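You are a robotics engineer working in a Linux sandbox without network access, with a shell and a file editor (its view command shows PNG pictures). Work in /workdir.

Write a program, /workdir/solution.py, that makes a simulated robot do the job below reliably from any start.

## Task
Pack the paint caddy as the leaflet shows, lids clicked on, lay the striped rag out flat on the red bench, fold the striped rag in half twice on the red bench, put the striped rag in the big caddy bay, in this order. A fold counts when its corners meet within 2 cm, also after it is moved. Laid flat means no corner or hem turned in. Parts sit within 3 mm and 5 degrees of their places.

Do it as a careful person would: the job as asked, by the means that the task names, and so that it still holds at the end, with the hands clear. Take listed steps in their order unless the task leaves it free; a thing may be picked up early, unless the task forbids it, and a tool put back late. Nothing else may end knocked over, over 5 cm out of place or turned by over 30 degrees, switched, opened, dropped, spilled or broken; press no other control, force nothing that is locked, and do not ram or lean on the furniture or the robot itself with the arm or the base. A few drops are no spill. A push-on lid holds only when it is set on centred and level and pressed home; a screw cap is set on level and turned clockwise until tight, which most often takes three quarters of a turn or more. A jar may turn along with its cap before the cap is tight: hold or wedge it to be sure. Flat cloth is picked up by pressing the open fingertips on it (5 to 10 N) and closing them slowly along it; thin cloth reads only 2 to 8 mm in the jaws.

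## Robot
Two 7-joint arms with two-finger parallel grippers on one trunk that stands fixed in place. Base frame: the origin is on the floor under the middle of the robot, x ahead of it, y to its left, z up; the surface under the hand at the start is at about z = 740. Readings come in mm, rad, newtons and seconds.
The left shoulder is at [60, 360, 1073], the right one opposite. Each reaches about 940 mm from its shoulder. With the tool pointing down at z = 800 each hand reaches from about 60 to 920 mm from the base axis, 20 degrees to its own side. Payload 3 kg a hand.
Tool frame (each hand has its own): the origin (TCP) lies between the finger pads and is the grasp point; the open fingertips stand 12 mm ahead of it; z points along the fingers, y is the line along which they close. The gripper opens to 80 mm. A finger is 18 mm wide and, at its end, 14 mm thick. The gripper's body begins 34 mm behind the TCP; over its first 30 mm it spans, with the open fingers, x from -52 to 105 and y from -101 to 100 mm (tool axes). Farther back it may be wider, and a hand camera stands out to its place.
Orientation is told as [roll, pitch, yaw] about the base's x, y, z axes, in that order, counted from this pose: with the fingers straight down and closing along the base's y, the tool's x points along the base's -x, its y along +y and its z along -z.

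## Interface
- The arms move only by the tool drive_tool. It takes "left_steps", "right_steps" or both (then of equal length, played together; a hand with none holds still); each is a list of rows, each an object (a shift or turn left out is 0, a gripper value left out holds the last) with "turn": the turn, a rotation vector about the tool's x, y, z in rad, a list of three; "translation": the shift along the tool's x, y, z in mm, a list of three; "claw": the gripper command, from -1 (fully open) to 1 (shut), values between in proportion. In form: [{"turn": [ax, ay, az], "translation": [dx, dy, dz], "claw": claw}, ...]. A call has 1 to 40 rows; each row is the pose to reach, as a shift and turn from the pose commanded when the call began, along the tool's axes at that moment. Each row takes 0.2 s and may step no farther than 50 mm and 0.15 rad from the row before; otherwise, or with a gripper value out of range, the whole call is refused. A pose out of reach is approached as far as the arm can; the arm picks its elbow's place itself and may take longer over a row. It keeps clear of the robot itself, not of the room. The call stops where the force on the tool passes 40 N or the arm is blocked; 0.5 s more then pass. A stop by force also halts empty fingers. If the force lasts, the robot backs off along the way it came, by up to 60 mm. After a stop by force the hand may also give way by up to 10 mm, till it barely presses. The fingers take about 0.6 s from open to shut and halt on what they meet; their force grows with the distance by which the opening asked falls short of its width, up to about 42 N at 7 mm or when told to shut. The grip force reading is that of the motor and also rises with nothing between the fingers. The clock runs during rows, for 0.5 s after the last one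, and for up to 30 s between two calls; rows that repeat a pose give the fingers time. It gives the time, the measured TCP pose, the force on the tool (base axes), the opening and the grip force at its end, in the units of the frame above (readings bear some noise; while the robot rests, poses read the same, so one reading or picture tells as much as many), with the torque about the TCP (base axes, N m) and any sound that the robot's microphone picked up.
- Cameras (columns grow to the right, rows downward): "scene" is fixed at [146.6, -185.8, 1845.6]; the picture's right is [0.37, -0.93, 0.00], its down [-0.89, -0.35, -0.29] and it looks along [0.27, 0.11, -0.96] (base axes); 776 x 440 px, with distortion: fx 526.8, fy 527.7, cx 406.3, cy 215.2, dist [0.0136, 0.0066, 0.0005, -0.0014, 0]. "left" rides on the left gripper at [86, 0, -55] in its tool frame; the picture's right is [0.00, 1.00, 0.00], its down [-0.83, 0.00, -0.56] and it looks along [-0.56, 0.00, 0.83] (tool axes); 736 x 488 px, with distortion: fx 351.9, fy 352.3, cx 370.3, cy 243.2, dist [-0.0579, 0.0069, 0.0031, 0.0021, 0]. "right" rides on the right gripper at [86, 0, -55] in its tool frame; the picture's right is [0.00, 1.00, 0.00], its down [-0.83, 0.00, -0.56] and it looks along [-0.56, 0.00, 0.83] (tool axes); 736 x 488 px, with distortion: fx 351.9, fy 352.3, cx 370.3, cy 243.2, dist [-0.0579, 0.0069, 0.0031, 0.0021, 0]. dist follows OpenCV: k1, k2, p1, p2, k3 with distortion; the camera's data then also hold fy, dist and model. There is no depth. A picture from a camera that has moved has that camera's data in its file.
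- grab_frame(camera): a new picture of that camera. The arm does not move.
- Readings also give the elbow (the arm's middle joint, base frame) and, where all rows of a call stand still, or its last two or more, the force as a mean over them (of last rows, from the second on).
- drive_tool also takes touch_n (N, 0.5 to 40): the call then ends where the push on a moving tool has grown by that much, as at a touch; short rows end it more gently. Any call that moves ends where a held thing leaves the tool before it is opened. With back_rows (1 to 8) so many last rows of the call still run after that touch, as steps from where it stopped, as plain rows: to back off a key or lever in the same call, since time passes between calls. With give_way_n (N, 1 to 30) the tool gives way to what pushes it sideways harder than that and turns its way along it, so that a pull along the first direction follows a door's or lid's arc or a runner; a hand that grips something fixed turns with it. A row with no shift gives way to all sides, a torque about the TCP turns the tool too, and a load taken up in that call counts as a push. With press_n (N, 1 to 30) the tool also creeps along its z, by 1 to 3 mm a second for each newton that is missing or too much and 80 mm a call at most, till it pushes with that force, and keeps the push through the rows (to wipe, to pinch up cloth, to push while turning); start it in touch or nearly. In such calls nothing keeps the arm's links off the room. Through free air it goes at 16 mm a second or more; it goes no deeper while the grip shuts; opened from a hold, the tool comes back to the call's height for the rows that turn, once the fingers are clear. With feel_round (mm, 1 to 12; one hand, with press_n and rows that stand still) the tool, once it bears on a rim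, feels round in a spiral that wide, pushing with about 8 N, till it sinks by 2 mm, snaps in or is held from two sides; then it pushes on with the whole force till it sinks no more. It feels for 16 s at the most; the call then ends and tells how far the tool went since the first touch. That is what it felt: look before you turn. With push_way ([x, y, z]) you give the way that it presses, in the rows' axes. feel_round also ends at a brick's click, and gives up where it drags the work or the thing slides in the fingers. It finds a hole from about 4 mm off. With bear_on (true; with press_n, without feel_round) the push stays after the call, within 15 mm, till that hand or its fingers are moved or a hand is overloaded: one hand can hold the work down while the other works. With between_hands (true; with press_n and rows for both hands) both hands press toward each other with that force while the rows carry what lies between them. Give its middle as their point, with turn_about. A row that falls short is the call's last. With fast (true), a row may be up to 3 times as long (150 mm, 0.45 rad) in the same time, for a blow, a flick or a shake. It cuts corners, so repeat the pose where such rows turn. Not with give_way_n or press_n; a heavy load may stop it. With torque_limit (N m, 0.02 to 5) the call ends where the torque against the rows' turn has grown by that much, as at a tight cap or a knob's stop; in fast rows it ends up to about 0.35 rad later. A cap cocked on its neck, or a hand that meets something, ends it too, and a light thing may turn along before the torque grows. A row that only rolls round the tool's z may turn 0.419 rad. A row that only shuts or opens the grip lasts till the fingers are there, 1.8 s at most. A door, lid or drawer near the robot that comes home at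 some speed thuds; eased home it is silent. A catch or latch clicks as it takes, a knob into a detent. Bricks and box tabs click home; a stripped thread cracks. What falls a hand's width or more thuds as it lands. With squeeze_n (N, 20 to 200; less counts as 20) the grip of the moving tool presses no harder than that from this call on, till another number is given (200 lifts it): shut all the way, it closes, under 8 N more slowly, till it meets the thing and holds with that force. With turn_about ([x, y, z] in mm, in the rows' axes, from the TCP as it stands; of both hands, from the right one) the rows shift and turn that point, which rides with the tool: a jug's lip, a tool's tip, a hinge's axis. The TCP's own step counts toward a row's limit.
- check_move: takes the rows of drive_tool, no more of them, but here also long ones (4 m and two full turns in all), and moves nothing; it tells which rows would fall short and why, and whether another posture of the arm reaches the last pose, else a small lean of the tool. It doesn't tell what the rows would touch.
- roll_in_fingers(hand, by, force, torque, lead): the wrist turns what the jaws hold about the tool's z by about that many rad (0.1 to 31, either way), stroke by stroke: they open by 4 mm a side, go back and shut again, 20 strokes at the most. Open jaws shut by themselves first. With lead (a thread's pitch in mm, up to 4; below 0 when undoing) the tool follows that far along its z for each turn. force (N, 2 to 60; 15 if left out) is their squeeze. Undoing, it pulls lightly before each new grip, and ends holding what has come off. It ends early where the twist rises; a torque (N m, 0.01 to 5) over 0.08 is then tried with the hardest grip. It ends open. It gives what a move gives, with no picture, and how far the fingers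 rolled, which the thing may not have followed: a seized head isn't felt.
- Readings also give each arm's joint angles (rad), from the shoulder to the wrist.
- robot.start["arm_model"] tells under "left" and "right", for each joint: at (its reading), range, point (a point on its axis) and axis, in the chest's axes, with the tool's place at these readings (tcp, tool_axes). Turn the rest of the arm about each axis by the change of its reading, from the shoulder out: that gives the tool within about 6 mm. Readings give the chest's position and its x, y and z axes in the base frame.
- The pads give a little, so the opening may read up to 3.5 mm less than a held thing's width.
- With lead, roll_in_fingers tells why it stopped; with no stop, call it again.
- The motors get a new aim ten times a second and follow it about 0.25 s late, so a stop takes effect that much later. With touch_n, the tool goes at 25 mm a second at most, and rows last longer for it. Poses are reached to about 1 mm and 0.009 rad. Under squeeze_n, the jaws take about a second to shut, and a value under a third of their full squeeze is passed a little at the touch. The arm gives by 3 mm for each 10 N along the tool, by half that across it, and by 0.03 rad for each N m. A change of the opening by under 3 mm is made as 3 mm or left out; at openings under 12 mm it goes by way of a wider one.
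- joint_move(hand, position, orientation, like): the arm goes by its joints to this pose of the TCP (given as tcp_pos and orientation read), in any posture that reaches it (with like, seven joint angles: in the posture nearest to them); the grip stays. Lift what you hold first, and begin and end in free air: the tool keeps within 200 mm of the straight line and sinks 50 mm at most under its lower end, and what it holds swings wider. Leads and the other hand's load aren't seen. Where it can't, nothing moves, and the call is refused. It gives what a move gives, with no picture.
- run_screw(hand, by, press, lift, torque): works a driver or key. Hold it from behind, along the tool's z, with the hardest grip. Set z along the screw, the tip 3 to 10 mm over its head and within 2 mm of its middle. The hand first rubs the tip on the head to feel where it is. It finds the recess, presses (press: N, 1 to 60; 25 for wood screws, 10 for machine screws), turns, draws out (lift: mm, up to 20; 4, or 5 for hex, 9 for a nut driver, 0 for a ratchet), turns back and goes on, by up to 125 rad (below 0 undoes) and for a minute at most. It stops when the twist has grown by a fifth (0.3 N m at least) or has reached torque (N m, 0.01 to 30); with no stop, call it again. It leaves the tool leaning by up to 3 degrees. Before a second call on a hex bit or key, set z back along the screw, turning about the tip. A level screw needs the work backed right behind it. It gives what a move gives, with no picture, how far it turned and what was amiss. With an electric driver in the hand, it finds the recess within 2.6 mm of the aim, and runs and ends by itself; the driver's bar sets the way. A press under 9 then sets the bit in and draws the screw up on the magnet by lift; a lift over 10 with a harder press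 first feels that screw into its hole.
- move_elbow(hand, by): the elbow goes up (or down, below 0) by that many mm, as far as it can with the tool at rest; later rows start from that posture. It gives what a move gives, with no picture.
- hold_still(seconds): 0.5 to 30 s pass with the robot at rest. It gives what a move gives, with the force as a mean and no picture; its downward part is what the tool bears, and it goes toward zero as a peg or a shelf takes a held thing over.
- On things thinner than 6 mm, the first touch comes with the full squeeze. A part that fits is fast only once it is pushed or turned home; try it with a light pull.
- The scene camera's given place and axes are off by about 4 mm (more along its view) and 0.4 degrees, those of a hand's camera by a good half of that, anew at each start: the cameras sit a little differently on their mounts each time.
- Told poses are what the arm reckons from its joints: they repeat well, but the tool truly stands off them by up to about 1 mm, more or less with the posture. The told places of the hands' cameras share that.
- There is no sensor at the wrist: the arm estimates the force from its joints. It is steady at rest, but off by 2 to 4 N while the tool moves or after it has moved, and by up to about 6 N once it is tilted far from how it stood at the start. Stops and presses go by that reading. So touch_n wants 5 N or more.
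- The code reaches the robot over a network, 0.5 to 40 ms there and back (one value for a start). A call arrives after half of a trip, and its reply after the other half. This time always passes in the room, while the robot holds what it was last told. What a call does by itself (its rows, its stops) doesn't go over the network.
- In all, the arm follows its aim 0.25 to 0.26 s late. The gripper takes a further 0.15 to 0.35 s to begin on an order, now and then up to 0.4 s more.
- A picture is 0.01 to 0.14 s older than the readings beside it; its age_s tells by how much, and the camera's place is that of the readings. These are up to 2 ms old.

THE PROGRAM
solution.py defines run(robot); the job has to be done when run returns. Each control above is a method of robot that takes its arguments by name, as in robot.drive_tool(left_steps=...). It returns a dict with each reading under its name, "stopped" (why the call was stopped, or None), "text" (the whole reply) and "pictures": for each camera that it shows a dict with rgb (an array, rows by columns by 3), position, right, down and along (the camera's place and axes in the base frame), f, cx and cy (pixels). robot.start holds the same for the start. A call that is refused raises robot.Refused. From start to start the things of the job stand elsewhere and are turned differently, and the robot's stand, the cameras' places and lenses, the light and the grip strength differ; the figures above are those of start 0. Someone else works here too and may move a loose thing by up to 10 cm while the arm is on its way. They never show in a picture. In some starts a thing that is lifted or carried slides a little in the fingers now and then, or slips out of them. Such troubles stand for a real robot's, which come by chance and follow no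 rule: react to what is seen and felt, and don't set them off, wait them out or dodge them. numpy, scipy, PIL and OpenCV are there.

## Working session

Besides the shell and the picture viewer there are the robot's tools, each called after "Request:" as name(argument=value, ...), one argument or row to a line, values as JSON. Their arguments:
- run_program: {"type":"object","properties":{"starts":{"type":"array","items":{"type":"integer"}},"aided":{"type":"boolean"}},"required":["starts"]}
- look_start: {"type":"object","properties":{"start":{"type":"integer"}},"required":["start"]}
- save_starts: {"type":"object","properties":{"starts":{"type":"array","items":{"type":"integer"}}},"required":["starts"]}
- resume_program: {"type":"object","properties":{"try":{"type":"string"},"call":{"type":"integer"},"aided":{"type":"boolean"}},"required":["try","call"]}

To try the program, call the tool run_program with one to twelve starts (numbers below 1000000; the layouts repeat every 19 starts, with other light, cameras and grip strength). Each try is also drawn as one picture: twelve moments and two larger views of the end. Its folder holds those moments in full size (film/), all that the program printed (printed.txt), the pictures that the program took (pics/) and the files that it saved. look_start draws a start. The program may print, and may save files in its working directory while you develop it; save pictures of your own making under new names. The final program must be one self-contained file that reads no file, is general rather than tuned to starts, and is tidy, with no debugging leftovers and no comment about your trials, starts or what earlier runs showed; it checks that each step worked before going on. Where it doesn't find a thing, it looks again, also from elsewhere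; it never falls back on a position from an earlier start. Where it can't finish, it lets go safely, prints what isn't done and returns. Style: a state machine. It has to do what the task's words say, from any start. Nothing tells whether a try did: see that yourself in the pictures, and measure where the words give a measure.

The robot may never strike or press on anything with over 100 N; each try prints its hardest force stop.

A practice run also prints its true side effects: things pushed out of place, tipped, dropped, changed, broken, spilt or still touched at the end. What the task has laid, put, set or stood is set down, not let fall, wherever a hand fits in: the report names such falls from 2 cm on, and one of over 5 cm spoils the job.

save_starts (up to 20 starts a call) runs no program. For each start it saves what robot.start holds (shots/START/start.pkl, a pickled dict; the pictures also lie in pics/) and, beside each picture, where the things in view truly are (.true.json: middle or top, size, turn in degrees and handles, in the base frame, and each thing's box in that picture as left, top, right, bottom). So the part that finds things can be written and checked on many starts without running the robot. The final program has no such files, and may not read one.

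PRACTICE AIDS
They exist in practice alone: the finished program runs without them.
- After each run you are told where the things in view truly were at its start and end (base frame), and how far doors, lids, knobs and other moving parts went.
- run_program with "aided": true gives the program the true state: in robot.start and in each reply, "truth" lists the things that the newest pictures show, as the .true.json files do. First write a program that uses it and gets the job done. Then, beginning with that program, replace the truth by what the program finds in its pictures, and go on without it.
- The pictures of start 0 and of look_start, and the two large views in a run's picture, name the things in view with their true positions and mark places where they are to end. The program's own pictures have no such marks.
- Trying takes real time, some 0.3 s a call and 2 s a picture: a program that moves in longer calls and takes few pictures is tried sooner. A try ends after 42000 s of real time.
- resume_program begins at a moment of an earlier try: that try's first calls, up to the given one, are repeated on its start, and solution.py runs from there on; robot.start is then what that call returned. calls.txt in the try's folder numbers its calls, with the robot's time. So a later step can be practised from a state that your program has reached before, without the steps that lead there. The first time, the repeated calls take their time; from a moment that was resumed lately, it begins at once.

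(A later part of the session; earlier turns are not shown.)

```bash
cd /workdir; sed -n 283,472p parts/50_rag.py
```

```text
    def set_aside(self):
        """Put the rag down on free bench from the one hand that holds it."""
        place = self.arms.aim[self.site.busy[0]][0]
        height = max(place[2], BENCH_Z + 240)
        path = [(60, height, 0), (0, BENCH_Z + 45, 0)]
        self.drape(at(place, 0), [-1], path, (260, 400), (0.0, -0.5, 0.5), height)
        self.let_go(JAW)

    # -- seeing how far the work has come

    def read_rag(self):
        """See how the rag lies, and go on from there."""
        site = self.site
        site.clutter, self.arms.tolerance = np.zeros((0, 3)), 15.0
        if self.spot is None:
            if self.hangs and self.part_in_bay() is not None:
                return State.CHECK_BAY
            views = [self.blanked(hand, view) for hand, view in zip(HANDS, site.overview(self.hangs + 1))]
            self.spot = rag_on_bench(site, views).middle
        self.see("left", self.spot, (470, 340, 290)[self.folds])
        site.retreat()
        neat, hems = self.is_neat(), self.outline.hems(self.held_at)
        share = self.outline.area / (RAG_LONG * RAG_SHORT)
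        if hems and share > 0.85 and self.smoothed < (1 if neat else 3 if self.has_size() else 2):
            self.strokes = self.smoothed and self.blunt_corners() or self.outline.wanting(*hems[0], not self.smoothed)
            return State.SMOOTH_RAG
        if self.folds == 2 and share < 0.35 and not self.smoothed:
            return State.UNCURL_RAG
        if neat:
            self.done = self.folds + 1
            return (State.FOLD_ONCE, State.FOLD_TWICE, State.STOW_RAG)[self.folds]
        return self.begin_anew(hems)

    def begin_anew(self, hems):
        """Spread the rag by a long edge if one lies open; else hang it, if it is folded near a loose corner."""
        if self.lifts > MOST_LIFTS:
            return State.GIVE_UP
        self.tips = sorted(self.outline.tips(), key=lambda tip: norm(tip - self.corners[3]))[:1] if self.folds else []
        self.short_hangs, self.done, self.folds = 2 * (self.folds == 2), 0, 0
        return State.SPREAD_RAG if self.spreads < 4 and self.take_edge(hems) else State.HANG_RAG

    def is_neat(self, loft=1):
        """Whether the outline is the oblong that the folds made so far should give."""
        self.corners = self.outline.corners(self.yaw if self.folds else None)
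        return (self.has_size() and not self.blunt_corners()
                and self.outline.area > 0.97 * side_lengths(self.corners).mean(axis=1).prod()
                and (self.folds < 2 or self.misfit(loft) < NEAT_MISFIT + max(self.lifts - 0.7 * MOST_LIFTS, 0) / 6))

    def has_size(self):
        sides, (least, most) = side_lengths(self.corners), NEAT_SIZES[self.folds]
        return (least < sides.min(axis=1)).all() and (sides.max(axis=1) < most).all()

    def blunt_corners(self):
        """Where an outline of the right size falls short of its corners, each with its outward way."""
        corners, outline = self.corners, self.outline
        blunt = (outline.gaps(corners) > NEAT_GAPS[self.folds]) | (outline.bluntness(corners) > 24) & (self.folds == 0)
        return [(corner + 4 * way, -way) for corner in corners[blunt & self.has_size()]
                for way in [outline.inward(corner)]]

    def misfit(self, loft):
        """About how far apart the corners of the twice folded rag lie; its crease has loft till it is pressed.

        The stripes tell where the top layer ends; a layer that ends short makes the other half of its sheet stand out.
        """
        corners = self.corners
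        (_, length), (crease, width) = side_lengths(corners) - loft * np.array([(4, 4), (6, 1)])
        short, aside, slope = self.outline.top_corner(at(corners[3], between(corners[0], corners[3])[2]))
        along = max(short - 1 - 2 * loft, 8 * (1 - short), 1.5 * abs(length - 146))
        across = max(aside, 1.5 * abs(width - 215), 2 * abs(crease - 217.5), 1.3 * self.outline.gaps(corners)[3])
        return math.hypot(along, across) + max(250 * (-slope - 0.02), 100 * (slope - 0.05), 0)

    def part_in_bay(self):
        """Look into the big bay; gives the middle of what lies in it of the rag, if anything does."""
        site = self.site
        view = site.find_caddy_from_above()
        try:
            self.outline = rag_in_bay(site, view)
        except Setback:
            return None
        cells = self.outline.grid.xy
        inside = self.outline.mask & (abs(within(site.caddy, cells) - BAY_MIDDLE) < BAY_HALF).all(axis=-1)
        depth = ndimage.distance_transform_edt(inside) * self.outline.grid.cell
        return cells[depth > 0.9 * depth.max()].mean(axis=0) if depth.max() > 20 else None

    # -- laying it flat

    def take_edge(self, hems):
        """Pinch both ends of the first of these long edges that is in reach; false if none is."""
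        for right, left, way in hems[:2]:
            yaw, poses = between(right, left)[2], {}
            for hand, tip in (("left", left), ("right", right)):
                spot, square = tip + 20 * self.outline.inward(tip), yaw - SIDE[hand] * math.pi / 2
                poses.update(first_of(self.pinch_pose(hand, spot, square + spin) for spin in (0.0, -0.3, 0.3, -0.6)))
            if len(poses) == 2:
                self.spreads, self.facing, inward = self.spreads + 1, way, -way * heading(yaw)
                self.approach(poses, 44)
                self.pinch(tilted(poses, inward, 0.02), 44, 0.4 * inward)
                return True
        return False

    def tip_grip(self, tips, depth):
        """A hand and its pose for pinching the rag this far from one of its tips, and the way that tip points."""
        for hand in HANDS:
            for tip in tips:
                outward = bearing(-self.outline.inward(tip))
                place = at(tip - depth * heading(outward), PINCH_Z)
                choices = itertools.product((0.2, LEAST_BEND), (0.0, -0.15, 0.15, -0.3, 0.3), (-1, -3, 1, 3, -2, 2))
                for bend, lean, spin in choices:
                    poses = {hand: (place, attitude(outward + spin * math.pi / 4, lean))}
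                    if wrist_bend(hand, *poses[hand]) > bend and self.can_pinch(poses):
                        return hand, poses, outward
        raise Setback("the rag is out of reach")

    def hang_rag(self):
        """Lift the rag and trail it onto the bench: what hangs lowest, and lies last, is a corner.

        A tip is taken with a narrow pinch, and with a wide one after a miss. Where layers cling together,
        so that the rag hangs short, a narrow pinch well inside takes the top one alone.
        """
        site, arms = self.site, self.arms
        self.hangs, self.spreads = self.hangs + 1, 0
        depth, opening = (85, 40) if self.short_hangs % 3 == 2 else (55, 60) if self.misses % 2 else (19, 40)
        hand, poses, outward = self.tip_grip([*self.tips, *np.roll(self.outline.tips(), -(self.hangs // 3), axis=0)], depth)
        place, axes = poses[hand]
        site.go(hand, place + 100 * UP, axes, opening=opening)
        self.misses += 1
        self.pinch(poses, opening)
        self.misses = 0
        if hand == "right":
            self.set_aside()
            return State.READ_RAG
        facing = np.clip(wrap(bearing(axes[:, 1]) - outward + 0.8) - 0.8, -2.6, 0.9)
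        frame = at(place, bearing(axes[:, 1]) - facing)
        tail = {h: (np.array([-450, 0, PINCH_Z]), attitude(-math.pi / 2 * (h == "left"))) for h in HANDS}
        lane = self.drape(frame, [1], TRAIL_PATH, (500, 200), np.radians([90, 75, 105, 60, 120]), BENCH_Z + 170,
                          lambda way: [tail])
        outline = self.see("right", placed(lane, (-370, 0)), 380)
        self.tips = outline.points[[within(lane, outline.points)[:, 0].argmin()]]
        if norm(self.tips[0] - lane[:2]) > 375:
            self.short_hangs = 0
            return State.SPAN_RAG
        self.short_hangs += 1
        arms.move(hand, at(arms.aim[hand][0], BENCH_Z + 40))
        self.let_go(JAW)
        return State.HANG_RAG

    def span_rag(self):
        """Hold the rag by two opposite corners and lay it down: the other two then point away from the hands."""
        arms, outline, tip = self.arms, self.outline, self.tips[0]
        axis = unit(arms.aim["left"][0][:2] - tip)
        stripes = outline.stripes(tip + 50 * axis, 70)
        way = math.copysign(1, wrap(bearing(stripes) - bearing(axis), math.pi))
        inward = outline.inward(tip)
        poses = self.pinch_pose("right", tip + 20 * inward, bearing(inward) + way * 0.7)
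        if not poses:
            arms.move("left", at(arms.aim["left"][0], BENCH_Z + 40))
            self.let_go(JAW)
            return State.HANG_RAG
        self.approach(poses, 40)
        self.pinch(poses, 40)
        frame = between(arms.aim["right"][0], arms.aim["left"][0])
        ends = [shifted(pair(410), np.array([-way * 110, -side * 75, side * way * 0.58]), UP * PINCH_Z) for side in (1, -1)]
        self.drape(frame, [way], SPAN_PATH, (250, 540), np.radians([0, 12, -12, 24, -24, -36]), BENCH_Z + 200,
                   lambda _: ends)
        self.let_go(60)
        return State.READ_RAG

    def spread_rag(self):
        """Held by the two corners of a long edge, the rag hangs open and can be laid out.

        It is turned over, so that the pinched hem, and a corner that has curled under, come to lie on top.
        """
        def folding(way):
            middle = np.array([way * (20 - RAG_SHORT / 2), 0, 0])
            return (along(pair(240, 0.1), middle - UP * math.pi / 2, -1, [(200, PINCH_Z, 0)])
                    + along(pair(175, 0.27), middle, -1, [(-155, HEM_Z, 0.4)]))

        frame = between(self.arms.aim["right"][0], self.arms.aim["left"][0])
        lane = self.drape(frame, [-self.facing, self.facing], SPREAD_PATH, (RAG_SHORT + 10, RAG_LONG + 90),
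                          np.radians([0, 6, -6, 14, 22, 30]), BENCH_Z + 220, folding, RAG_LONG - 34)
        self.smoothed = 0
        self.let_hem_go(unit(lane[:2] - self.spot))
        self.site.retreat()
        return State.READ_RAG

    def let_hem_go(self, way):
        """Open the fingers and draw them from under the hem in this direction, so that it sinks."""
        poses = {hand: self.arms.aim[hand] for hand in self.site.busy}
        self.site.busy = []
        self.arms.jaws(list(poses), [HEM_OPENING])
```

```bash
cd /workdir; cat parts/45_cloth.py parts/90_main.py
```

```text
# ---------------------------------------------------------------- seeing the rag

RAG_LONG, RAG_SHORT, STRIPE_PITCH = 429.0, 292.0, 47.2
QUADRANTS = np.array([(-1, -1), (1, -1), (1, 1), (-1, 1)])


def tint(colours, channel):
    """How far red outweighs another channel."""
    return (colours[..., 0] - colours[..., channel]) / (colours[..., 0] + colours[..., channel] + 1e-3)


def handy(yaw):
    """Of a frame's yaw and its opposite, the one at which the hands can work on its y axis without crossing."""
    return wrap(yaw + math.pi / 4, math.pi) - math.pi / 4


class Outline:
    """The rag's shape from above: of the cells that look like cloth, the patch with the most stripes."""

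    def __init__(self, grid, cloth, blue, shown):
        blobs, count = ndimage.label(ndimage.binary_opening(cloth & shown, np.ones((2, 2))))
        striped = ndimage.sum_labels(blue & (blobs > 0), blobs, np.arange(count + 1)) * grid.cell ** 2
        if striped.max() < 150:
            raise Setback("the rag is not to be seen")
        self.grid = grid
        self.mask = ndimage.binary_fill_holes(blobs == striped.argmax())
        self.blue = blue & self.mask
        contours = cv2.findContours(self.mask.astype(np.uint8), cv2.RETR_EXTERNAL, cv2.CHAIN_APPROX_NONE)[0]
        cells = tuple(max(contours, key=len)[:, 0, ::-1].T)
        self.points = grid.xy[cells]
        self.cut = ndimage.binary_dilation(~shown, iterations=3)[cells]
        self.middle = grid.xy[self.mask].mean(axis=0)
        self.area = self.mask.sum() * grid.cell ** 2
        slope_x, slope_y = np.gradient(cv2.GaussianBlur(self.blue.astype(np.float32), (0, 0), 1.5))
        self.grain = (slope_x + 1j * slope_y) ** 2

    def corners(self, yaw=None):
        """Where its four straightened sides meet, in the order of QUADRANTS for a frame at about this yaw.

        Without a yaw, the frame's x runs along the longer sides.
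        """
        middle, size, degrees = cv2.minAreaRect(self.points.astype(np.float32))
        turn = math.radians(degrees) + (math.pi / 2 if size[0] < size[1] else 0.0)
        turn = handy(turn) if yaw is None else yaw + wrap(turn - yaw, math.pi / 2)
        lines = []
        for angle in turn + np.arange(-2, 2) * math.pi / 2:
            out, along = within(np.array([*middle, angle]), self.points).T
            side = (out > out.max() - 30) & (abs(along) < 0.85 * along.max())
            slope, offset = least_squares(lambda line: line[0] * along[side] + line[1] - out[side] if side.any() else 0,
                                          (0.0, out.max() - 3), loss="soft_l1").x
            normal = heading(angle) - np.clip(slope, -0.3, 0.3) * heading(angle + math.pi / 2)
            lines.append([*normal, normal @ middle + offset + self.grid.cell / 2])
        meeting = np.stack([lines, np.roll(lines, -1, axis=0)], axis=1)
        return np.linalg.solve(meeting[..., :2], meeting[..., 2:])[..., 0]

    def gaps(self, spots):
        """How far the outline stays from each of these spots."""
        return np.linalg.norm(self.points - spots[:, None], axis=2).min(axis=1)

    def bluntness(self, corners):
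        """How wide the outline is just behind the tip of each corner; one that is turned in leaves it wide."""
        widths = []
        for before, corner, after in zip(np.roll(corners, 1, axis=0), corners, np.roll(corners, -1, axis=0)):
            depth, across = within(at(corner, bearing(unit(before - corner) + unit(after - corner))), self.points).T
            widths.append(np.ptp(across[depth < depth.min() + 7]))
        return np.array(widths)

    def near(self, spot, reach):
        return np.linalg.norm(self.grid.xy - spot, axis=2) < reach

    def inward(self, tip):
        return unit(self.grid.xy[self.mask & self.near(tip, 45)].mean(axis=0) - tip)

    def tips(self):
        """Where the outline comes to a point, those most like a corner first."""
        disc = cv2.getStructuringElement(cv2.MORPH_ELLIPSE, (int(22 / self.grid.cell) * 2 + 1,) * 2).astype(np.float32)
        filled = self.grid.read(cv2.filter2D(self.mask.astype(np.float32), -1, disc / disc.sum()), self.points)
        pointed = (filled == ndimage.minimum_filter1d(filled, 31, mode="wrap")) & (filled < 0.47)
        pointed &= ~ndimage.maximum_filter1d(self.cut, 9, mode="wrap")
        merit = np.linalg.norm(self.points - self.middle, axis=1) / 1500 - filled
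        return self.points[pointed][np.argsort(-merit[pointed])]

    def stripes(self, spot, reach):
        """The direction of the stripes near a spot; they run along the rag's long sides."""
        return heading(np.angle(self.grain[self.near(spot, reach)].sum()) / 2 + math.pi / 2)

    def hems(self, suspect):
        """The long edges that lie open from tip to tip, the cleanest first, but one at a suspect place last.

        Each is given as its right tip, its left tip, and the way it faces along the x of the frame between them.
        A long edge runs with the stripes beside it; with no hem turned in, it also keeps their spacing.
        """
        found, slopes = [], np.arange(-0.2, 0.201, 0.005)
        cells, grain, blue = self.grid.xy[self.mask], self.grain[self.mask], self.blue[self.mask]
        for right, left in itertools.combinations(sorted(self.tips(), key=lambda tip: tip @ (0.35, 1)), 2):
            frame, length = between(right, left), norm(left - right)
            way = -math.copysign(1, within(frame, self.middle)[0])
            out, along = (within(frame, cells) * (way, 1)).T
            close, beside = (-65 < out) & (out < 0), blue & (-105 < out) & (out < -12)
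            if not -95 < length - RAG_LONG < 25 or (close & blue).sum() * self.grid.cell ** 2 < 500 or not beside.any():
                continue
            parallel = (grain[close].sum() * np.exp(-2j * frame[2])).real / abs(grain[close]).sum()
            waves = np.exp(2j * math.pi * (out[beside] + 3 - slopes[:, None] * along[beside]) / STRIPE_PITCH).mean(axis=1)
            best = abs(waves).argmax()
            astray = max(abs(np.angle(waves[best])) * STRIPE_PITCH / math.pi, abs(slopes[best]) * length)
            cost = astray + abs(length - RAG_LONG) / 4 + 60 * (norm(frame[:2] - suspect) < 80)
            if parallel > 0.75:
                found.append((cost - 40 * abs(waves[best]) - 200 * parallel, right, left, way))
        return [hem[1:] for hem in sorted(found, key=lambda hem: hem[0])]

    def wanting(self, right, left, way, corners):
        """Bare spots, or corners, that a flat rag with this long edge would reach, each with its outward way."""
        frame = between(right, left)
        along = within(frame, self.points)[:, 1]
        frame = subframe(frame, -way * (RAG_SHORT / 2 - 2), (along.max() + along.min()) / 2)
        rim = np.array([spot for spot in patch(-1, 1, -1, 1, 4, 6) if abs(spot).max() == 1])
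        spots = placed(frame, rim * (RAG_SHORT / 2 - 3, RAG_LONG - np.ptp(along) / 2))
        bare = (self.gaps(spots) > 9) & ~self.grid.read(self.mask, spots) | corners & (abs(rim).min(axis=1) == 1)
        return [(spot, heading(frame[2] + bearing(np.trunc(side)))) for spot, side in zip(spots[bare], rim[bare])]

    def top_corner(self, frame):
        """By its stripes, how far the top layer ends short of a frame's y axis and of its x axis; and their slope.

        The frame lies at the loose corner of the twice folded rag; one long hem of the rag is blue, the other white.
        """
        x, y = within(frame, self.grid.xy[self.blue]).T
        near, slopes = abs(y + 60) < 40, np.arange(-0.25, 0.251, 0.01)
        inner = near & (35 < x) & (x < 120)
        waves = np.exp(2j * math.pi * (x[inner] - slopes[:, None] * y[inner]) / STRIPE_PITCH).sum(axis=1)
        best = abs(waves).argmax()
        first = 3.5 if (near & (x < 25)).sum() * self.grid.cell ** 2 > 150 else -3.5
        short = (np.angle(waves[best]) * STRIPE_PITCH / math.tau - first + 8) % STRIPE_PITCH - 8
        stripe = np.sort(np.append(y[(abs(x - slopes[best] * y - short - first - STRIPE_PITCH) < 2) & (y > -70)], -70))
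        return short, -stripe[np.append(np.diff(stripe) > 4, True).argmax()], slopes[best]

    def pattern(self, frame, reach):
        """A pattern, in this frame, by which to find again the part of the outline near the frame's y axis."""
        local = within(frame, self.grid.xy)
        depth = ndimage.distance_transform_edt(self.mask) + ndimage.distance_transform_edt(~self.mask)
        band = (depth * self.grid.cell < 9) & (abs(local[..., 0]) < reach)
        return [(local[band & self.mask][::7], NOT_BARE, 1.0), (local[band & ~self.mask][::7], votes(BARE), 1.0)]


def side_lengths(corners):
    """Lengths of the two sides along x, and of the two along y."""
    return np.linalg.norm(np.roll(corners, -1, axis=0) - corners, axis=1).reshape(2, 2).T


def between(right, left):
    """The frame midway between two spots whose y axis runs from the first to the second."""
    return np.array([*(right + left)[:2] / 2, wrap(bearing(left - right) - math.pi / 2)])


def subframe(frame, x, y, yaw=0.0):
    return np.array([*placed(frame, (x, y)), frame[2] + yaw])


def rag_on_bench(site, views):
    grid = Grid(site.bench, 640, 2.0)
    cells = grid.level(BENCH_Z + 3)
    seen = np.array([view.classes_at(cells) for view in views])
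    redness = np.array([tint(view.colours_at(cells), 1) for view in views])
    shown = (seen != HIDDEN) & site.on_bench(cells, 8)
    if not np.isin(seen[shown], BARE).any():
        raise Setback("the bench is not to be seen")
    bare = shown & (redness > 0.58 * np.median(redness[shown & np.isin(seen, BARE)]))
    return Outline(grid, ~bare.any(axis=0), (seen == BLUE).any(axis=0), shown.any(axis=0))


def rag_in_bay(site, view):
    grid = Grid(placed(site.caddy, BAY_MIDDLE), 260, 1.5)
    cells = grid.level(CADDY_FLOOR + 5)
    seen, warmth = view.classes_at(cells), tint(view.colours_at(cells), 2)
    rim = placed(site.caddy, [[at(BAY_MIDDLE + xy, CADDY_TOP) for xy in border(*(BAY_HALF + 3), 20)]])
    shown = (seen != HIDDEN) & (within(site.caddy, grid.xy)[..., 1] > BAY_MIDDLE[1] - BAY_HALF[1] - 10)
    return Outline(grid, warmth < 0.72 * np.median(tint(view.colours_at(rim), 2)), seen == BLUE, shown)


# ---------------------------------------------------------------- the job

RAG_STEPS = ("laid out flat", "folded once", "folded twice", "in the big bay")
MOST_SETBACKS, MOST_STEPS = 40, 400


def run_states(robot, steps, state):
    """Go from state to state till one is reached that is not among these steps."""
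    setbacks = 0
    for _ in range(MOST_STEPS):
        if state not in steps:
            return state
        try:
            state = steps[state]()
        except (Setback, robot.Refused) as trouble:
            print(f"Setback in {state.name}: {trouble}")
            setbacks += 1
            state = State.RECOVER if setbacks < MOST_SETBACKS else State.GIVE_UP
    return State.GIVE_UP


def give_up(robot, packer, folder):
    """Put down what is held, take the hands away and tell what is left undone."""
    for step in (packer.let_go, folder.recover):
        try:
            step()
        except (Setback, robot.Refused) as trouble:
            print(f"Setback while letting go: {trouble}")
    undone = [f"the {title(name)} is not in its place" for name in PARTS if name not in packer.site.packed]
    undone += [f"the rag is not {step}" for step in RAG_STEPS[folder.done:]]
    print("Not done: " + "; ".join(undone) + ".")


def run(robot):
    site = Workplace(robot)
    packer, folder = Packer(site), Folder(site)
    packing = {State.SURVEY: packer.survey, State.CHOOSE: packer.choose, State.SEARCH: packer.search,
               State.NUDGE: packer.nudge, State.PICK: packer.pick, State.SET_DOWN: packer.set_down,
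               State.SEAT_POT: packer.seat_pot, State.FIT_LID: packer.fit_lid, State.LAY_BRUSH: packer.lay_brush,
               State.TRIM_BRUSH: packer.trim_brush, State.CHECK_CADDY: packer.check_caddy,
               State.RECOVER: packer.recover}
    folding = {State.READ_RAG: folder.read_rag, State.HANG_RAG: folder.hang_rag, State.SPAN_RAG: folder.span_rag,
               State.SPREAD_RAG: folder.spread_rag, State.SMOOTH_RAG: folder.smooth_rag,
               State.FOLD_ONCE: folder.fold_over, State.FOLD_TWICE: folder.fold_over,
               State.UNCURL_RAG: folder.uncurl_rag, State.TURN_RAG: folder.turn_rag, State.STOW_RAG: folder.stow_rag,
               State.CENTRE_RAG: folder.centre_rag, State.CHECK_BAY: folder.check_bay, State.RECOVER: folder.recover}
    state = run_states(robot, packing, State.SURVEY)
    state = run_states(robot, folding, state)
    if state is State.DONE:
        print("Done: the caddy is packed, and the rag lies folded in its big bay.")
    else:
        give_up(robot, packer, folder)
```

```bash
cd /workdir; cat dev/e6.py dev/x7.py dev/v059.py dev/e7.py dev/build.sh; cat dev/mksite.py
```

```text
# ---- dev hooks
_TAB = np.array([[531.0, 46.0], [640.0, 79.0], [627.0, 158.0], [654.0, 35.0], [681.0, 46.0], [681.0, 96.0], [631.0, 196.0], [688.0, 162.0], [731.0, 196.0], [631.0, 46.0], [581.0, 96.0], [581.0, 46.0], [616.0, -42.0], [669.0, 177.0], [631.0, 46.0], [731.0, 196.0], [699.0, 20.0], [679.0, 84.0], [632.0, 85.0]])
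_ch = Folder.check_hold
def _check_hold(self):
    for h in self.site.busy: self.site.robot.grab_frame(camera=h)
    _ch(self)
Folder.check_hold = _check_hold
def _true(f, tag, frame=None):
    t = f.site.robot.truth.get('striped rag')
    if t:
        c = np.array(t['own_corners'], float)
        if frame is not None: c = within(frame, c)
        d = c[:, None] - c
        print('TRUE', tag, c.round().astype(int).tolist(), 'xy', round(np.linalg.norm(d[..., :2], axis=2).max()), '3d', round(np.linalg.norm(d, axis=2).max()), t['lies_open'], t['top_z'])
_ne = Folder.is_neat
def _is_neat(self):
    r = _ne(self); o = self.outline
    print('QUAD', self.folds, r, side_lengths(self.corners).round().tolist(), o.gaps(self.corners).round().tolist(), round(o.area / side_lengths(self.corners).mean(axis=1).prod(), 3), o.bluntness(self.corners).round().tolist())
    if r or self.folds: _true(self, self.folds)
    return r
Folder.is_neat = _is_neat
_rs = run_states
CAP = 5200
def run_states(robot, steps, state):
    def wrap_(k, f):
        def g():
            print('==', k.name, getattr(f.__self__, 'name', ''), round(_tm.time() - robot.t0))
            if _tm.time() - robot.t0 > CAP and k.name not in ('READ_RAG', 'CHECK_BAY', 'STOW_RAG', 'UNCURL_RAG', 'TURN_RAG', 'FOLD_TWICE', 'CENTRE_RAG'): raise RuntimeError('cap')
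            return f()
        return g
    if State.READ_RAG in steps: variant(robot)
    else: robot.layout = int(np.linalg.norm(_TAB - robot.truth['striped rag']['centre'][:2], axis=1).argmin()) if 'striped rag' in robot.truth else 0
    return _rs(robot, {k: wrap_(k, f) for k, f in steps.items()}, state)
def variant(robot): pass

def T(site, tag, frame=None, cam='scene'):
    if cam: site.robot.grab_frame(camera=cam)
    t = site.robot.truth['striped rag']; c = np.array(t['own_corners'], float)
    if frame is not None: c = within(frame, c)
    print('RAG', tag, (c - (0, 0, 740)).round().astype(int).tolist(), t['lies_open'], t['top_z'] - 740, 'w', [site.arms.width(h) for h in HANDS], '#', site.robot.n)
    return c
_fa = Folder.find_again
def _find_again(self, frame, guess, reach):
    l = _fa(self, frame, guess, reach); self.last = l
    print('RAG refound', ((l - guess) * (1, 1, 57.3)).round(1).tolist()); T(self.site, 'mid', l, None)
    return l
Folder.find_again = _find_again
_lh = Folder.let_hem_go
def _lgo(self, way):
    fr = getattr(self, 'last', None)
    T(self.site, 'over', fr, None)
    if fr is not None: print('RAG hands', [(within(fr, self.arms.place(h)) - (0, 0, 740)).round().tolist() for h in HANDS])
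    _lh(self, way)
    T(self.site, 'gone', fr, 'left'); self.site.robot.grab_frame(camera='right')
Folder.let_hem_go = _lgo
_sh = Folder.stroke_hem
def _stroke(self, *a):
    _sh(self, *a); T(self.site, 'stroked', subframe(self.last, -a[-1], 0), 'left'); self.site.robot.grab_frame(camera='right'); self.last = None
Folder.stroke_hem = _stroke
_pt = Folder.pull_taut
def _pull(self, slack):
    fr = between(self.arms.aim['right'][0], self.arms.aim['left'][0]); T(self.site, f"lifted {norm(self.arms.aim['right'][0] - self.arms.aim['left'][0]) / 2:.0f}", fr, 'left')
    r = _pt(self, slack); T(self.site, f'taut {r:.0f}', fr, 'left'); self.site.robot.grab_frame(camera='right')
    return r
Folder.pull_taut = _pull
def go_on(f, state, n):
    steps = dict(FOLD_ONCE=f.fold_over, FOLD_TWICE=f.fold_over)
    for _ in range(n):
        print('==', state.name, round(_tm.time() - f.site.robot.t0), '#', f.site.robot.n)
        if state in (State.DONE, State.HANG_RAG): break
        state = (steps.get(state.name) or getattr(f, state.name.lower()))()
_lb = Folder.left_behind
def _left(self, source):
    r = _lb(self, source); T(self.site, f'behind {r}', source, 'right')
    return r
Folder.left_behind = _left
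_pi = Folder.pinch
def _pinch(self, poses, opening, anchor=(0, 0), check=True):
    _pi(self, poses, opening, anchor, check)
    if not check:
        for h in HANDS: self.site.robot.grab_frame(camera=h)
Folder.pinch = _pinch

CAP = 5400
_ne3 = Folder.is_neat
def _neat3(self):
    r = _ne3(self); t = self.site.robot.truth['striped rag']
    c = np.array(t['own_corners'], float)
    if self.folds == 2: r = np.ptp(c[:, :2], axis=0).max() < 40
    return r
Folder.is_neat = _neat3
_un = Folder.uncurl_rag
def _uncurl(self):
    fr = between(self.corners[0], self.corners[3])
    T(self.site, 'curled', fr, None); r = _un(self); T(self.site, 'uncurled', fr, 'left')
    return r
Folder.uncurl_rag = _uncurl
def bayframe(site): return subframe(site.caddy, 0, 0, -math.pi / 2)
_dab = Folder.dab
def _dab2(self, hand, place):
    if hand == 'right': T(self.site, 'laid', bayframe(self.site), 'right')
    _dab(self, hand, place)
Folder.dab = _dab2
_tc = Folder.take_crease
def _take(self, frame, length):
    r = _tc(self, frame, length); T(self.site, f'taken {r[0]:.0f}/{r[1]:.0f}', bayframe(self.site), 'right')
    return r
Folder.take_crease = _take
_st = Folder.stow_rag
def _stow(self):
    site = self.site
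    T(site, 'staged', bayframe(site), None)
    return _st(self)
Folder.stow_rag = _stow
_cb = Folder.check_bay
def _bay(self):
    r = _cb(self)
    if r is State.DONE:
        site = self.site
        T(site, 'bay', bayframe(site), None)
        c = np.array(site.robot.truth['striped rag']['own_corners'], float)[:, :2].mean(axis=0)
        for yaw, pitch, roll, d in [(0.0, 0.6, 0, 200), (0.8, -0.1, 0, 200)]:
            site.look_at('right', at(c, 750), d, attitude(yaw, pitch, roll)); print('CLOSE bay', site.robot.n)
        if _tm.time() - site.robot.t0 < CAP - 1000:
            print('RAG again'); self.folds = 0
            return _cb(self)
    return r
Folder.check_bay = _bay
def run(robot):
    site = dev_site(robot); f = Folder(site); f.spot = np.array([570., 185]); f.spreads = 1; f.smoothed = True
    robot.drive_tool(left_steps=[{}], right_steps=[{}], squeeze_n=200)
    go_on(f, State.READ_RAG, 18)
#!/bin/bash
cd /workdir; cat parts/*.py dev/spy.py "$@" dev/tail.py > solution.py; python3 -c "import ast;ast.parse(open('/workdir/solution.py').read())" && wc -l solution.py
from lib import *
def mksite(d):
    f=d+'/site.pkl'
    S=states(d)
    site=fake_site(S[0][1]); site.packed=set(PARTS)
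    if not os.path.exists(f):
        R=[l for s,l in S if s==S[0][0]]
        site.find_furniture([V(l) for l in R[:-6]])
        cal=lambda ls,c:max((calibrate([V(l) for l in ls],c,dp) for dp in (-8,0,8)),key=lambda r:r[2])
        fit={h:cal([l for l in R[-6:] if l['kw']['camera']==h],site.caddy) for h in HANDS}
        t=tr(next(l for s,l in S if s.startswith('READ_RAG')),'paint caddy'); c=np.array([*t.get('centre',t.get('top'))[:2],fit['right'][1][2]])
        pickle.dump(dict(bench=site.bench,leaflet=site.leaflet,caddy=c,mounts={h:fit[h][0] for h in HANDS}),open(f,'wb'))
    site.__dict__.update(pickle.load(open(f,'rb')))
    return site,S
def outline_of(site,l):
    site.arms.reading=l; c=l['kw']['camera']; v=V(l,site.mounts)
    return rag_on_bench(site,[Folder(site).blanked(c,v)]),v
def code(d):
    s,_=mksite(d); a=lambda v:f'np.array({np.round(v,5).tolist()})'
    return f"""
def dev_site(robot):
    robot.start = robot.hold_still(seconds=0.5); site = Workplace(robot); site.packed = set(PARTS)
    site.bench, site.caddy, site.leaflet = {a(s.bench)}, {a(s.caddy)}, {a(s.leaflet)}
    site.mounts = dict(right={a(s.mounts['right'])}, left={a(s.mounts['left'])})
    site.gains = dict(right={a(gains_of(d+'/pics','right'))}, left={a(gains_of(d+'/pics','left'))})
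    return site
"""
if __name__=='__main__':
    if len(sys.argv)==2: open('/workdir/dev/site.py.txt','w').write(code(sys.argv[1]))
    else:
        for d in sys.argv[1:]: mksite(d)
```

```bash
cd /workdir; cat parts/10_motion.py
```

```text
import contextlib
import enum
import itertools
import math

import cv2
import numpy as np
from scipy import ndimage
from scipy.optimize import least_squares
from scipy.spatial.transform import Rotation

HANDS = ("left", "right")
OTHER = {"left": "right", "right": "left"}
SIDE = {"left": 1.0, "right": -1.0}
UP = np.array([0.0, 0.0, 1.0])
FINGERS_DOWN = np.diag([-1.0, 1.0, -1.0])
TIP = 12.0
JAW = 80.0
SHOULDER = {hand: np.array([60.0, 360.0 * SIDE[hand], 1073.0]) for hand in HANDS}
WRIST_NEAR, WRIST_FAR, LEAST_BEND = 235.0, 700.0, -0.5
HAND_HULL = np.array([(x, side * y, z) for x, y, z in (
    (0, 36, TIP), (0, 56, -15), (-52, 101, -34), (0, 101, -34), (40, 101, -34), (108, 30, -34), (-85, 30, -100),
    (85, 30, -100), (-85, 85, -100), (0, 85, -100), (85, 85, -100), (-85, 85, -150), (85, 85, -150), (-85, 85, -200),
    (85, 85, -200), (-85, 85, -250), (85, 85, -250)) for side in (-1, 1)])


class Setback(Exception):
    """A step did not work as it should."""


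def attitude(yaw=0.0, pitch=0.0, roll=0.0):
    """Tool axes (as columns) for an orientation in the robot's convention."""
    return Rotation.from_euler("xyz", [roll, pitch, yaw]).as_matrix() @ FINGERS_DOWN


def turned(vector):
    return Rotation.from_rotvec(vector).as_matrix()


def turn_between(a, b):
    """Rotation vector, in the axes of a, that takes the axes a to the axes b."""
    return Rotation.from_matrix(a.T @ b).as_rotvec()


def wrap(angle, period=2 * math.pi):
    return (angle + period / 2) % period - period / 2


def heading(angle):
    return np.array([math.cos(angle), math.sin(angle)])


def bearing(vector):
    return math.atan2(vector[1], vector[0])


def norm(vector):
    return float(np.linalg.norm(vector))


def unit(vector):
    return np.asarray(vector, float) / max(norm(vector), 1e-9)


def at(xy, z):
    return np.array([xy[0], xy[1], z], float)


def wrist_from_shoulder(hand, place, axes):
    """How far the wrist lies from the shoulder along the tool and across it, with the tool at this pose."""
    arm = np.asarray(place, float) - 207 * axes[:, 2] - SHOULDER[hand]
    along = arm @ axes[:, 2]
    return along, np.sqrt(np.maximum((arm * arm).sum(axis=-1) - along ** 2, 0)) - 88


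def stretch(hand, place, axes=FINGERS_DOWN):
    return np.hypot(*wrist_from_shoulder(hand, place, axes))


def wrist_bend(hand, place, axes):
    """About what the arm's sixth joint reads with the tool at this pose."""
    along, across = wrist_from_shoulder(hand, place, axes)
    span = np.maximum(np.hypot(along, across), 1)
    return np.arctan2(across, along) - np.arccos(np.minimum((47620 + span ** 2) / (785.6 * span), 1)) - 0.212


def angles(hand, place, axes):
    """Yaw, pitch and roll of a pose, the yaw wound as the wrist can take it, and the wrist's twist."""
    roll, pitch, yaw = Rotation.from_matrix(axes @ FINGERS_DOWN).as_euler("xyz")
    outward = bearing(place - 207 * axes[:, 2] - SHOULDER[hand])
    twist = wrap(SIDE[hand] * (yaw - outward) + 0.785)
    return np.array([outward + SIDE[hand] * (twist - 0.785), pitch, roll]), twist


def in_reach(hand, place, axes, spare=0.0):
    return (WRIST_NEAR <= stretch(hand, place, axes) <= WRIST_FAR - spare
            and abs(angles(hand, place, axes)[1]) < 2.7)


def clearance(place, axes, opening, points):
    """How far the hand at this pose stays from points that stand on the bench."""
    x, y, z = ((points - place) @ axes).T
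    y, half = abs(y), opening / 2
    parts = [(-10, 10, half, half + 16, TIP), (-11, 11, half, half + 28, -15),
             (-52, 40, -1e3, 101, -34), (40, 108, -1e3, 30, -34), (-85, 85, -1e3, 85, -100)]
    return min(np.max([x0 - x, x - x1, y0 - y, y - y1, 2 * (z - front)], axis=0).min()
               for x0, x1, y0, y1, front in parts)


def lowest_of_hand(place, axes, opening):
    corners = [(x, y * side, z) for side in (-1, 1) for x, y, z in (
        (-9, opening / 2 + 14, TIP), (9, opening / 2 + 14, TIP), (-52, 101, -34), (40, 101, -34), (105, 30, -34))]
    return float((place + np.array(corners) @ axes.T)[:, 2].min())


class Arms:
    """Moves the hands through poses given in the base frame."""

    def __init__(self, robot):
        self.robot = robot
        self.reading = robot.start
        self.aim = {hand: self.pose(hand) for hand in HANDS}
        self.heard = ""
        self.stuck = set()
        self.tolerance = 6.0

    def pose(self, hand):
        roll, pitch, yaw = self.reading[hand + "_orientation"]
        return np.array(self.reading[hand + "_tcp_pos"], float), attitude(yaw, pitch, roll)

    def place(self, hand):
        return self.pose(hand)[0]

    def width(self, hand):
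        return float(self.reading[hand + "_gripper_width"])

    def force(self, hand):
        return np.array(self.reading[hand + "_contact_force"], float)

    def is_cramped(self, hand):
        joints = self.reading[hand + "_joint angles"]
        return hand in self.stuck or abs(joints[2]) > 1.0 or abs(joints[4]) > 1.4 or joints[5] < 0.1

    def _steps(self, hand, poses):
        origin, axes = self.aim[hand]
        steps = []
        for place, facing, opening in poses:
            step = {"translation": (axes.T @ (place - origin)).tolist(), "turn": turn_between(axes, facing).tolist()}
            if opening is not None:
                step["claw"] = float(np.clip(1 - 2 * opening / JAW, -1, 1))
            steps.append(step)
        return steps

    def allows(self, hand, route):
        steps = self._steps(hand, [(place, axes, None) for place, axes in route])
        return "short" not in self.robot.check_move(**{hand + "_steps": steps})["text"]

    def play(self, rows, **options):
        """Play rows of (place, axes, opening or None) for each hand; true if a wanted touch ended them."""
        for first in range(0, len(next(iter(rows.values()))), 40):
            part = {hand: poses[first:first + 40] for hand, poses in rows.items()}
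            steps = {hand + "_steps": self._steps(hand, poses) for hand, poses in part.items()}
            self.reading = self.robot.drive_tool(**steps, **options)
            stopped, text = self.reading["stopped"], self.reading["text"]
            self.heard += "".join(line for line in text.splitlines() if line.startswith("heard"))
            missed = 0.0
            for hand, poses in part.items():
                (place, facing, _), (here, axes) = poses[-1], self.pose(hand)
                off = max(norm(here - place), 125 * norm(turn_between(axes, facing)))
                self.aim[hand] = (here, axes) if stopped or off > 5 or "press_n" in options else (place, facing)
                missed = max(missed, off)
            if stopped and "touch_n" in options and "the force on the tool" in stopped:
                return True
            if stopped:
                raise Setback(f"the move was stopped ({stopped})")
            if "out of reach" in text and missed > self.tolerance:
                self.stuck |= {hand for hand in part if f"{hand} hand out of reach" in text}
                raise Setback("a hand fell short of its aim")
        return False

    def unwind(self, hand, place, axes):
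        """Go to a pose in free air by the joints, ending with the elbow up."""
        (yaw, pitch, roll), twist = angles(hand, place, axes)
        like = [-SIDE[hand] * bearing(place - SHOULDER[hand]), -0.1, 0.0, 2.2, 0.0, 1.0 + pitch, twist - 0.785]
        self.reading = self.robot.joint_move(hand=hand, position=place.tolist(), like=[float(q) for q in like],
                                             orientation=[float(roll), float(pitch), float(wrap(yaw))])
        self.aim[hand] = self.pose(hand)
        self.stuck.discard(hand)

    def route(self, hand, place, axes, height):
        """Poses that lead up to a height, across, round the shoulder if need be, and down to a pose."""
        start, facing = self.aim[hand]
        first, last = at(start, max(start[2], height)), at(place, max(place[2], height))
        before, after = angles(hand, first, facing)[0], angles(hand, last, axes)[0]
        route = [(first, facing)]
        for share in np.arange(1, 6) / 6:
            via, turn = first + share * (last - first), attitude(*(before + share * (after - before)))
            while stretch(hand, via, turn) < WRIST_NEAR + 10:
                via = via + 5 * unit(at(via - SHOULDER[hand], 0))
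            route.append((via, turn))
        return route + [(last, axes), (np.asarray(place, float), axes)]

    def travel(self, routes, speed=240.0, spin=0.7, opening=None, **options):
        """Take hands along routes of (place, axes) together, easing in and out."""
        legs = {}
        for hand, route in routes.items():
            poses = [self.aim[hand]] + [(np.asarray(p, float), a) for p, a in route]
            times = [max(norm(b[0] - a[0]) / speed, norm(turn_between(a[1], b[1])) / spin, 1e-6)
                     for a, b in zip(poses, poses[1:])]
            legs[hand] = poses, np.concatenate([[0.0], np.cumsum(times)])
        needed = max(times[-1] for _, times in legs.values()) / 0.2
        count = 1
        while True:
            index = np.arange(count)
            pace = np.minimum(1.0, (np.minimum(index, index[::-1]) + 1) * 0.4)
            if pace.sum() >= needed:
                break
            count += 1
        rows = {}
        for hand, (poses, times) in legs.items():
            rows[hand] = []
            gap = opening.get(hand) if isinstance(opening, dict) else opening
            for t in np.cumsum(pace) / pace.sum() * times[-1]:
                k = int(np.clip(np.searchsorted(times, t) - 1, 0, len(poses) - 2))
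                share = (t - times[k]) / (times[k + 1] - times[k])
                (p, a), (q, b) = poses[k], poses[k + 1]
                rows[hand].append((p + share * (q - p), a @ turned(share * turn_between(a, b)), gap))
        return self.play(rows, **options)

    def move(self, hand, place, axes=None, **options):
        return self.travel({hand: [(place, self.aim[hand][1] if axes is None else axes)]}, **options)

    def jaws(self, hands, openings, **options):
        """Step the fingers through these openings with the hands at rest."""
        return self.play({hand: [(*self.aim[hand], gap) for gap in openings] for hand in hands}, **options)
```

```bash
cd /workdir; cat dev/spy.py dev/tail.py; grep -nE "^(==|RAG|QUAD|TRUE|CRASH|Setback)" data/059_start173/printed.txt | sed -n 1,200p | grep -n -A45 "FOLD_ONCE" | head -90; ls runs | tail -15
```

```text
import pickle as _pk, time as _tm
class Spy:
    def __init__(s, robot):
        s._r = robot; s.start = robot.start; s.Refused = robot.Refused; s.n = 0; s.log = []; s.truth = {}; s.t0=_tm.time()
        s._note(robot.start)
    def _note(s, r):
        for t in r.get('truth') or []: s.truth[t['name']] = t
    def __getattr__(s, name):
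        def call(**kw):
            t = _tm.time()
            try: r = getattr(s._r, name)(**kw)
            except s.Refused as e:
                print('  REFUSED', name, e); raise
            s.n += 1; s._note(r)
            d = {k: v for k, v in r.items() if k != 'pictures'}
            d['call'] = name; d['kw'] = kw; d['n'] = s.n
            d['cams'] = {c: {k: v for k, v in p.items() if k != 'rgb'} for c, p in (r.get('pictures') or {}).items()}
            with open('log.pkl', 'ab') as f: _pk.dump(d, f)
            if name in ('drive_tool', 'joint_move', 'hold_still', 'move_elbow'):
                hs = [h for h in ('left', 'right') if h + '_steps' in kw or kw.get('hand') == h] or ['left', 'right']
                known = ('time', 'left_', 'right_', 'chest', 'left joints', 'right joints')
                extra = [l for l in r['text'].split('\n') if not l.startswith(known)]
                o = {k: v for k, v in kw.items() if not k.endswith('_steps')}
                print(f"  #{s.n} t={r['time']} r={_tm.time()-t:.1f}", *[f"{h[0].upper()}{len(kw.get(h+'_steps',[]))} {r[h+'_tcp_pos']} o{r[h+'_orientation']} F{r[h+'_contact_force']} w{r[h+'_gripper_width']}" for h in hs], o or '', extra or '')
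            elif name == 'grab_frame': print(f"  #{s.n} pic {kw['camera']}")
            else: print(f"  #{s.n} {name} {r['text'][:200]}")
            return r
        return call

_run = run
def run(robot):
    spy = Spy(robot)
    try: _run(spy)
    except Exception:
        import traceback; print('CRASH', ' | '.join(l.strip()[:110] for l in traceback.format_exc().splitlines() if l.strip(' ~^'))[-700:])
    print('real', round(_tm.time() - spy.t0)); print(' ' * 3000)
62:362:== FOLD_ONCE  765
63-377:RAG refound [-14.0, 2.0, -0.4]
64-378:RAG mid [[140, 159, 116], [140, -127, 122], [1, -140, 1], [4, 153, 1]] 0.54 136.0 w [2.8, 2.8] # 314
65-382:RAG over [[41, 140, 30], [37, -145, 35], [-4, -139, 1], [4, 153, 1]] 0.5 48.0 w [2.8, 2.8] # 317
66-383:RAG hands [[29.0, 112.0, 39.0], [29.0, -117.0, 38.0]]
67-387:RAG gone [[40, 145, 5], [51, -149, 7], [-4, -139, 1], [4, 153, 1]] 0.5 19.0 w [39.5, 39.9] # 320
68-394:RAG stroked [[-3, 143, 16], [18, -145, 17], [-6, -139, 1], [6, 154, 2]] 0.51 18.0 w [0.0, 0.0] # 326
69-397:== READ_RAG  866
70-404:QUAD 1 False [[299.0, 297.0], [222.0, 217.0]] [2.0, 5.0, 6.0, 9.0] 0.999 [16.0, 17.0, 23.0, 26.0]
71-405:TRUE 1 [[639, 240, 756], [351, 260, 757], [360, 282, 741], [648, 229, 742]] xy 299 3d 299 0.51 758.0
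72-406:== HANG_RAG  874
73-422:== HANG_RAG  1032
74-438:== HANG_RAG  1206
75-454:== HANG_RAG  1462
76-470:== HANG_RAG  1655
77-483:== SPAN_RAG  1804
78-499:== READ_RAG  1973
79-503:QUAD 0 False [[436.0, 324.0], [169.0, 268.0]] [7.0, 1.0, 13.0, 36.0] 0.916 [31.0, 13.0, 26.0, 21.0]
80-511:== SPREAD_RAG  2050
81-516:RAG lifted 165 [[0, 168, 313], [1, 146, 41], [-1, -202, 183], [-10, -201, 271]] 0.22 321.0 w [1.8, 4.2] # 435
82-521:RAG taut 11 [[0, 173, 313], [6, 147, 39], [-4, -205, 184], [-10, -203, 269]] 0.21 321.0 w [1.8, 4.2] # 439
83-526:RAG over [[633, 482, 66], [378, 472, 10], [514, 119, 12], [567, 115, 27]] 0.59 72.0 w [1.8, 4.2] # 443
84-530:RAG gone [[660, 488, 11], [377, 472, 10], [518, 119, 12], [583, 120, 15]] 0.65 34.0 w [39.9, 40.2] # 446
85-534:== READ_RAG  2193
86-537:QUAD 0 False [[434.0, 401.0], [164.0, 307.0]] [14.0, 70.0, 33.0, 9.0] 0.858 [16.0, 19.0, 103.0, 13.0]
87-545:== SPREAD_RAG  2238
88-550:RAG lifted 166 [[0, 181, 312], [-18, 180, 40], [-30, -233, 33], [1, -185, 257]] 0.16 312.0 w [3.1, 2.8] # 462
89-555:RAG taut 10 [[-1, 186, 312], [1, 181, 38], [-10, -234, 29], [2, -192, 256]] 0.09 312.0 w [3.1, 2.8] # 466
90-560:RAG over [[431, 522, 67], [675, 486, 1], [628, 67, 1], [422, 135, 26]] 0.81 67.0 w [3.1, 2.8] # 470
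91-564:RAG gone [[430, 519, 29], [675, 486, 1], [625, 68, 1], [410, 152, 2]] 0.87 31.0 w [39.9, 39.9] # 473
92-569:== READ_RAG  2376
93-572:QUAD 0 False [[427.0, 430.0], [266.0, 262.0]] [1.0, 32.0, 8.0, 11.0] 0.997 [6.0, 22.0, 23.0, 17.0]
94-573:== SMOOTH_RAG  2381
95-606:== READ_RAG  2513
96-609:QUAD 0 False [[435.0, 433.0], [292.0, 294.0]] [2.0, 28.0, 6.0, 9.0] 0.992 [14.0, 46.0, 20.0, 21.0]
97-610:== SMOOTH_RAG  2516
98-615:== READ_RAG  2536
99-618:QUAD 0 True [[436.0, 433.0], [293.0, 293.0]] [3.0, 2.0, 6.0, 9.0] 0.998 [13.0, 21.0, 20.0, 21.0]
100-619:TRUE 0 [[382, 519, 741], [669, 479, 741], [620, 55, 741], [344, 100, 765]] xy 521 3d 521 0.98 765.0
101:620:== FOLD_ONCE  2540
102-635:RAG refound [-6.0, 10.0, -0.4]
103-636:RAG mid [[2, -147, 1], [3, 140, 1], [149, 148, 112], [137, -112, 142]] 0.52 142.0 w [2.4, 2.8] # 533
104-640:RAG over [[0, -148, 1], [3, 140, 1], [37, 139, 28], [14, -126, 37]] 0.5 42.0 w [2.4, 2.8] # 536
105-641:RAG hands [[30.0, 110.0, 38.0], [30.0, -116.0, 33.0]]
106-645:RAG gone [[-1, -148, 1], [3, 141, 1], [8, 140, 21], [6, -137, 4]] 0.5 21.0 w [39.5, 39.9] # 539
107-652:RAG stroked [[0, -146, 1], [3, 141, 1], [3, 140, 14], [6, -144, 3]] 0.5 17.0 w [0.0, 0.0] # 545
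108-655:== READ_RAG  2698
109-662:QUAD 1 True [[297.0, 292.0], [219.0, 216.0]] [5.0, 2.0, 0.0, 4.0] 1.0 [17.0, 14.0, 13.0, 16.0]
110-663:TRUE 1 [[348, 275, 741], [632, 234, 741], [631, 234, 754], [349, 269, 743]] xy 287 3d 287 0.5 757.0
111-664:== FOLD_TWICE  2705
112-676:RAG behind False [[-287, 121, 1], [-54, 101, 39], [-53, 107, 50], [-286, 115, 3]] 0.42 57.0 w [3.1, 4.9] # 564
113-682:RAG refound [4.0, 1.0, 2.0]
114-683:RAG mid [[4, 109, 1], [91, 96, 69], [93, 102, 81], [5, 103, 3]] 0.26 87.0 w [3.1, 4.9] # 569
115-687:RAG over [[0, 109, 1], [31, 101, 27], [30, 107, 38], [0, 103, 3]] 0.24 44.0 w [3.1, 4.9] # 572
116-688:RAG hands [[30.0, 84.0, 39.0], [30.0, -81.0, 39.0]]
117-692:RAG gone [[0, 109, 1], [8, 100, 17], [-10, 110, 3], [-2, 102, 2]] 0.26 35.0 w [40.2, 39.9] # 575
118-698:RAG stroked [[0, 109, 1], [2, 105, 13], [-10, 111, 2], [-2, 103, 2]] 0.26 22.0 w [0.0, 0.0] # 580
119-702:== READ_RAG  2871
120-705:QUAD 2 True [[154.0, 154.0], [225.0, 216.0]] [1.0, 2.0, 2.0, 3.0] 1.001 [13.0, 17.0, 18.0, 16.0]
121-706:TRUE 2 [[346, 275, 741], [348, 271, 753], [336, 278, 742], [344, 270, 742]] xy 14 3d 18 0.26 762.0
122-707:== UNCURL_RAG  2875
123-708:RAG curled [[10, 105, 1], [12, 102, 13], [0, 107, 2], [9, 100, 2]] 0.26 22.0 w [79.8, 0.0] # 585
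124-720:RAG uncurled [[11, 106, 1], [11, 103, 12], [0, 108, 3], [10, 100, 2]] 0.26 22.0 w [0.0, 0.0] # 596
125-721:== READ_RAG  2932
126-724:QUAD 2 True [[154.0, 154.0], [225.0, 216.0]] [2.0, 3.0, 3.0, 1.0] 1.002 [13.0, 14.0, 16.0, 13.0]
127-725:TRUE 2 [[347, 276, 741], [347, 273, 752], [336, 279, 743], [345, 270, 742]] xy 13 3d 15 0.26 762.0
128-726:== STOW_RAG  2936
129-727:RAG staged [[-523, -119, 1], [-520, -119, 12], [-526, -130, 3], [-517, -121, 2]] 0.26 22.0 w [79.8, 0.0] # 598
130-728:== TURN_RAG  2936
131-734:== READ_RAG  2990
132-737:QUAD 2 True [[154.0, 156.0], [224.0, 218.0]] [2.0, 2.0, 3.0, 2.0] 1.002 [11.0, 14.0, 18.0, 11.0]
133-738:TRUE 2 [[568, 202, 741], [566, 201, 753], [569, 213, 742], [561, 203, 742]] xy 13 3d 17 0.27 762.0
134-739:== STOW_RAG  2994
135-740:RAG staged [[-450, 102, 1], [-449, 100, 13], [-461, 103, 2], [-451, 95, 2]] 0.27 22.0 w [79.8, 0.0] # 605
136-752:RAG taken -0/9 [[-441, 104, 1], [-440, 103, 12], [-451, 107, 2], [-442, 98, 2]] 0.25 35.0 w [79.8, 5.6] # 616
137-759:RAG laid [[-129, 110, 7], [-124, 110, 19], [-132, 113, 10], [-129, 104, 8]] 0.25 27.0 w [79.8, 19.6] # 622
138-764:== CHECK_BAY  3161
139-767:QUAD 2 True [[150.0, 149.0], [217.0, 219.0]] [2.0, 2.0, 1.0, 3.0] 1.001 [15.0, 16.0, 15.0, 15.0]
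140-768:TRUE 2 [[575, -118, 747], [575, -123, 759], [578, -115, 750], [569, -118, 748]] xy 9 3d 13 0.25 767.0
141-769:RAG bay [[-131, 110, 7], [-126, 110, 19], [-134, 113, 10], [-131, 104, 8]] 0.25 27.0 w [79.8, 79.8] # 628
142-776:RAG again
143-792:== READ_RAG  3319
144-799:QUAD 0 False [[218.0, 193.0], [128.0, 87.0]] [2.0, 12.0, 10.0, 3.0] 0.922 [11.0, 20.0, 17.0, 26.0]
145-800:== HANG_RAG  3330
146-816:== HANG_RAG  3538
056_start168
057_start168
058_start168
059_start171
059_start172
059_start173
059_start174
059_start176
059_start178
059_start180
059_start182
059_start183
059_start185
059_start187
059_start189
```

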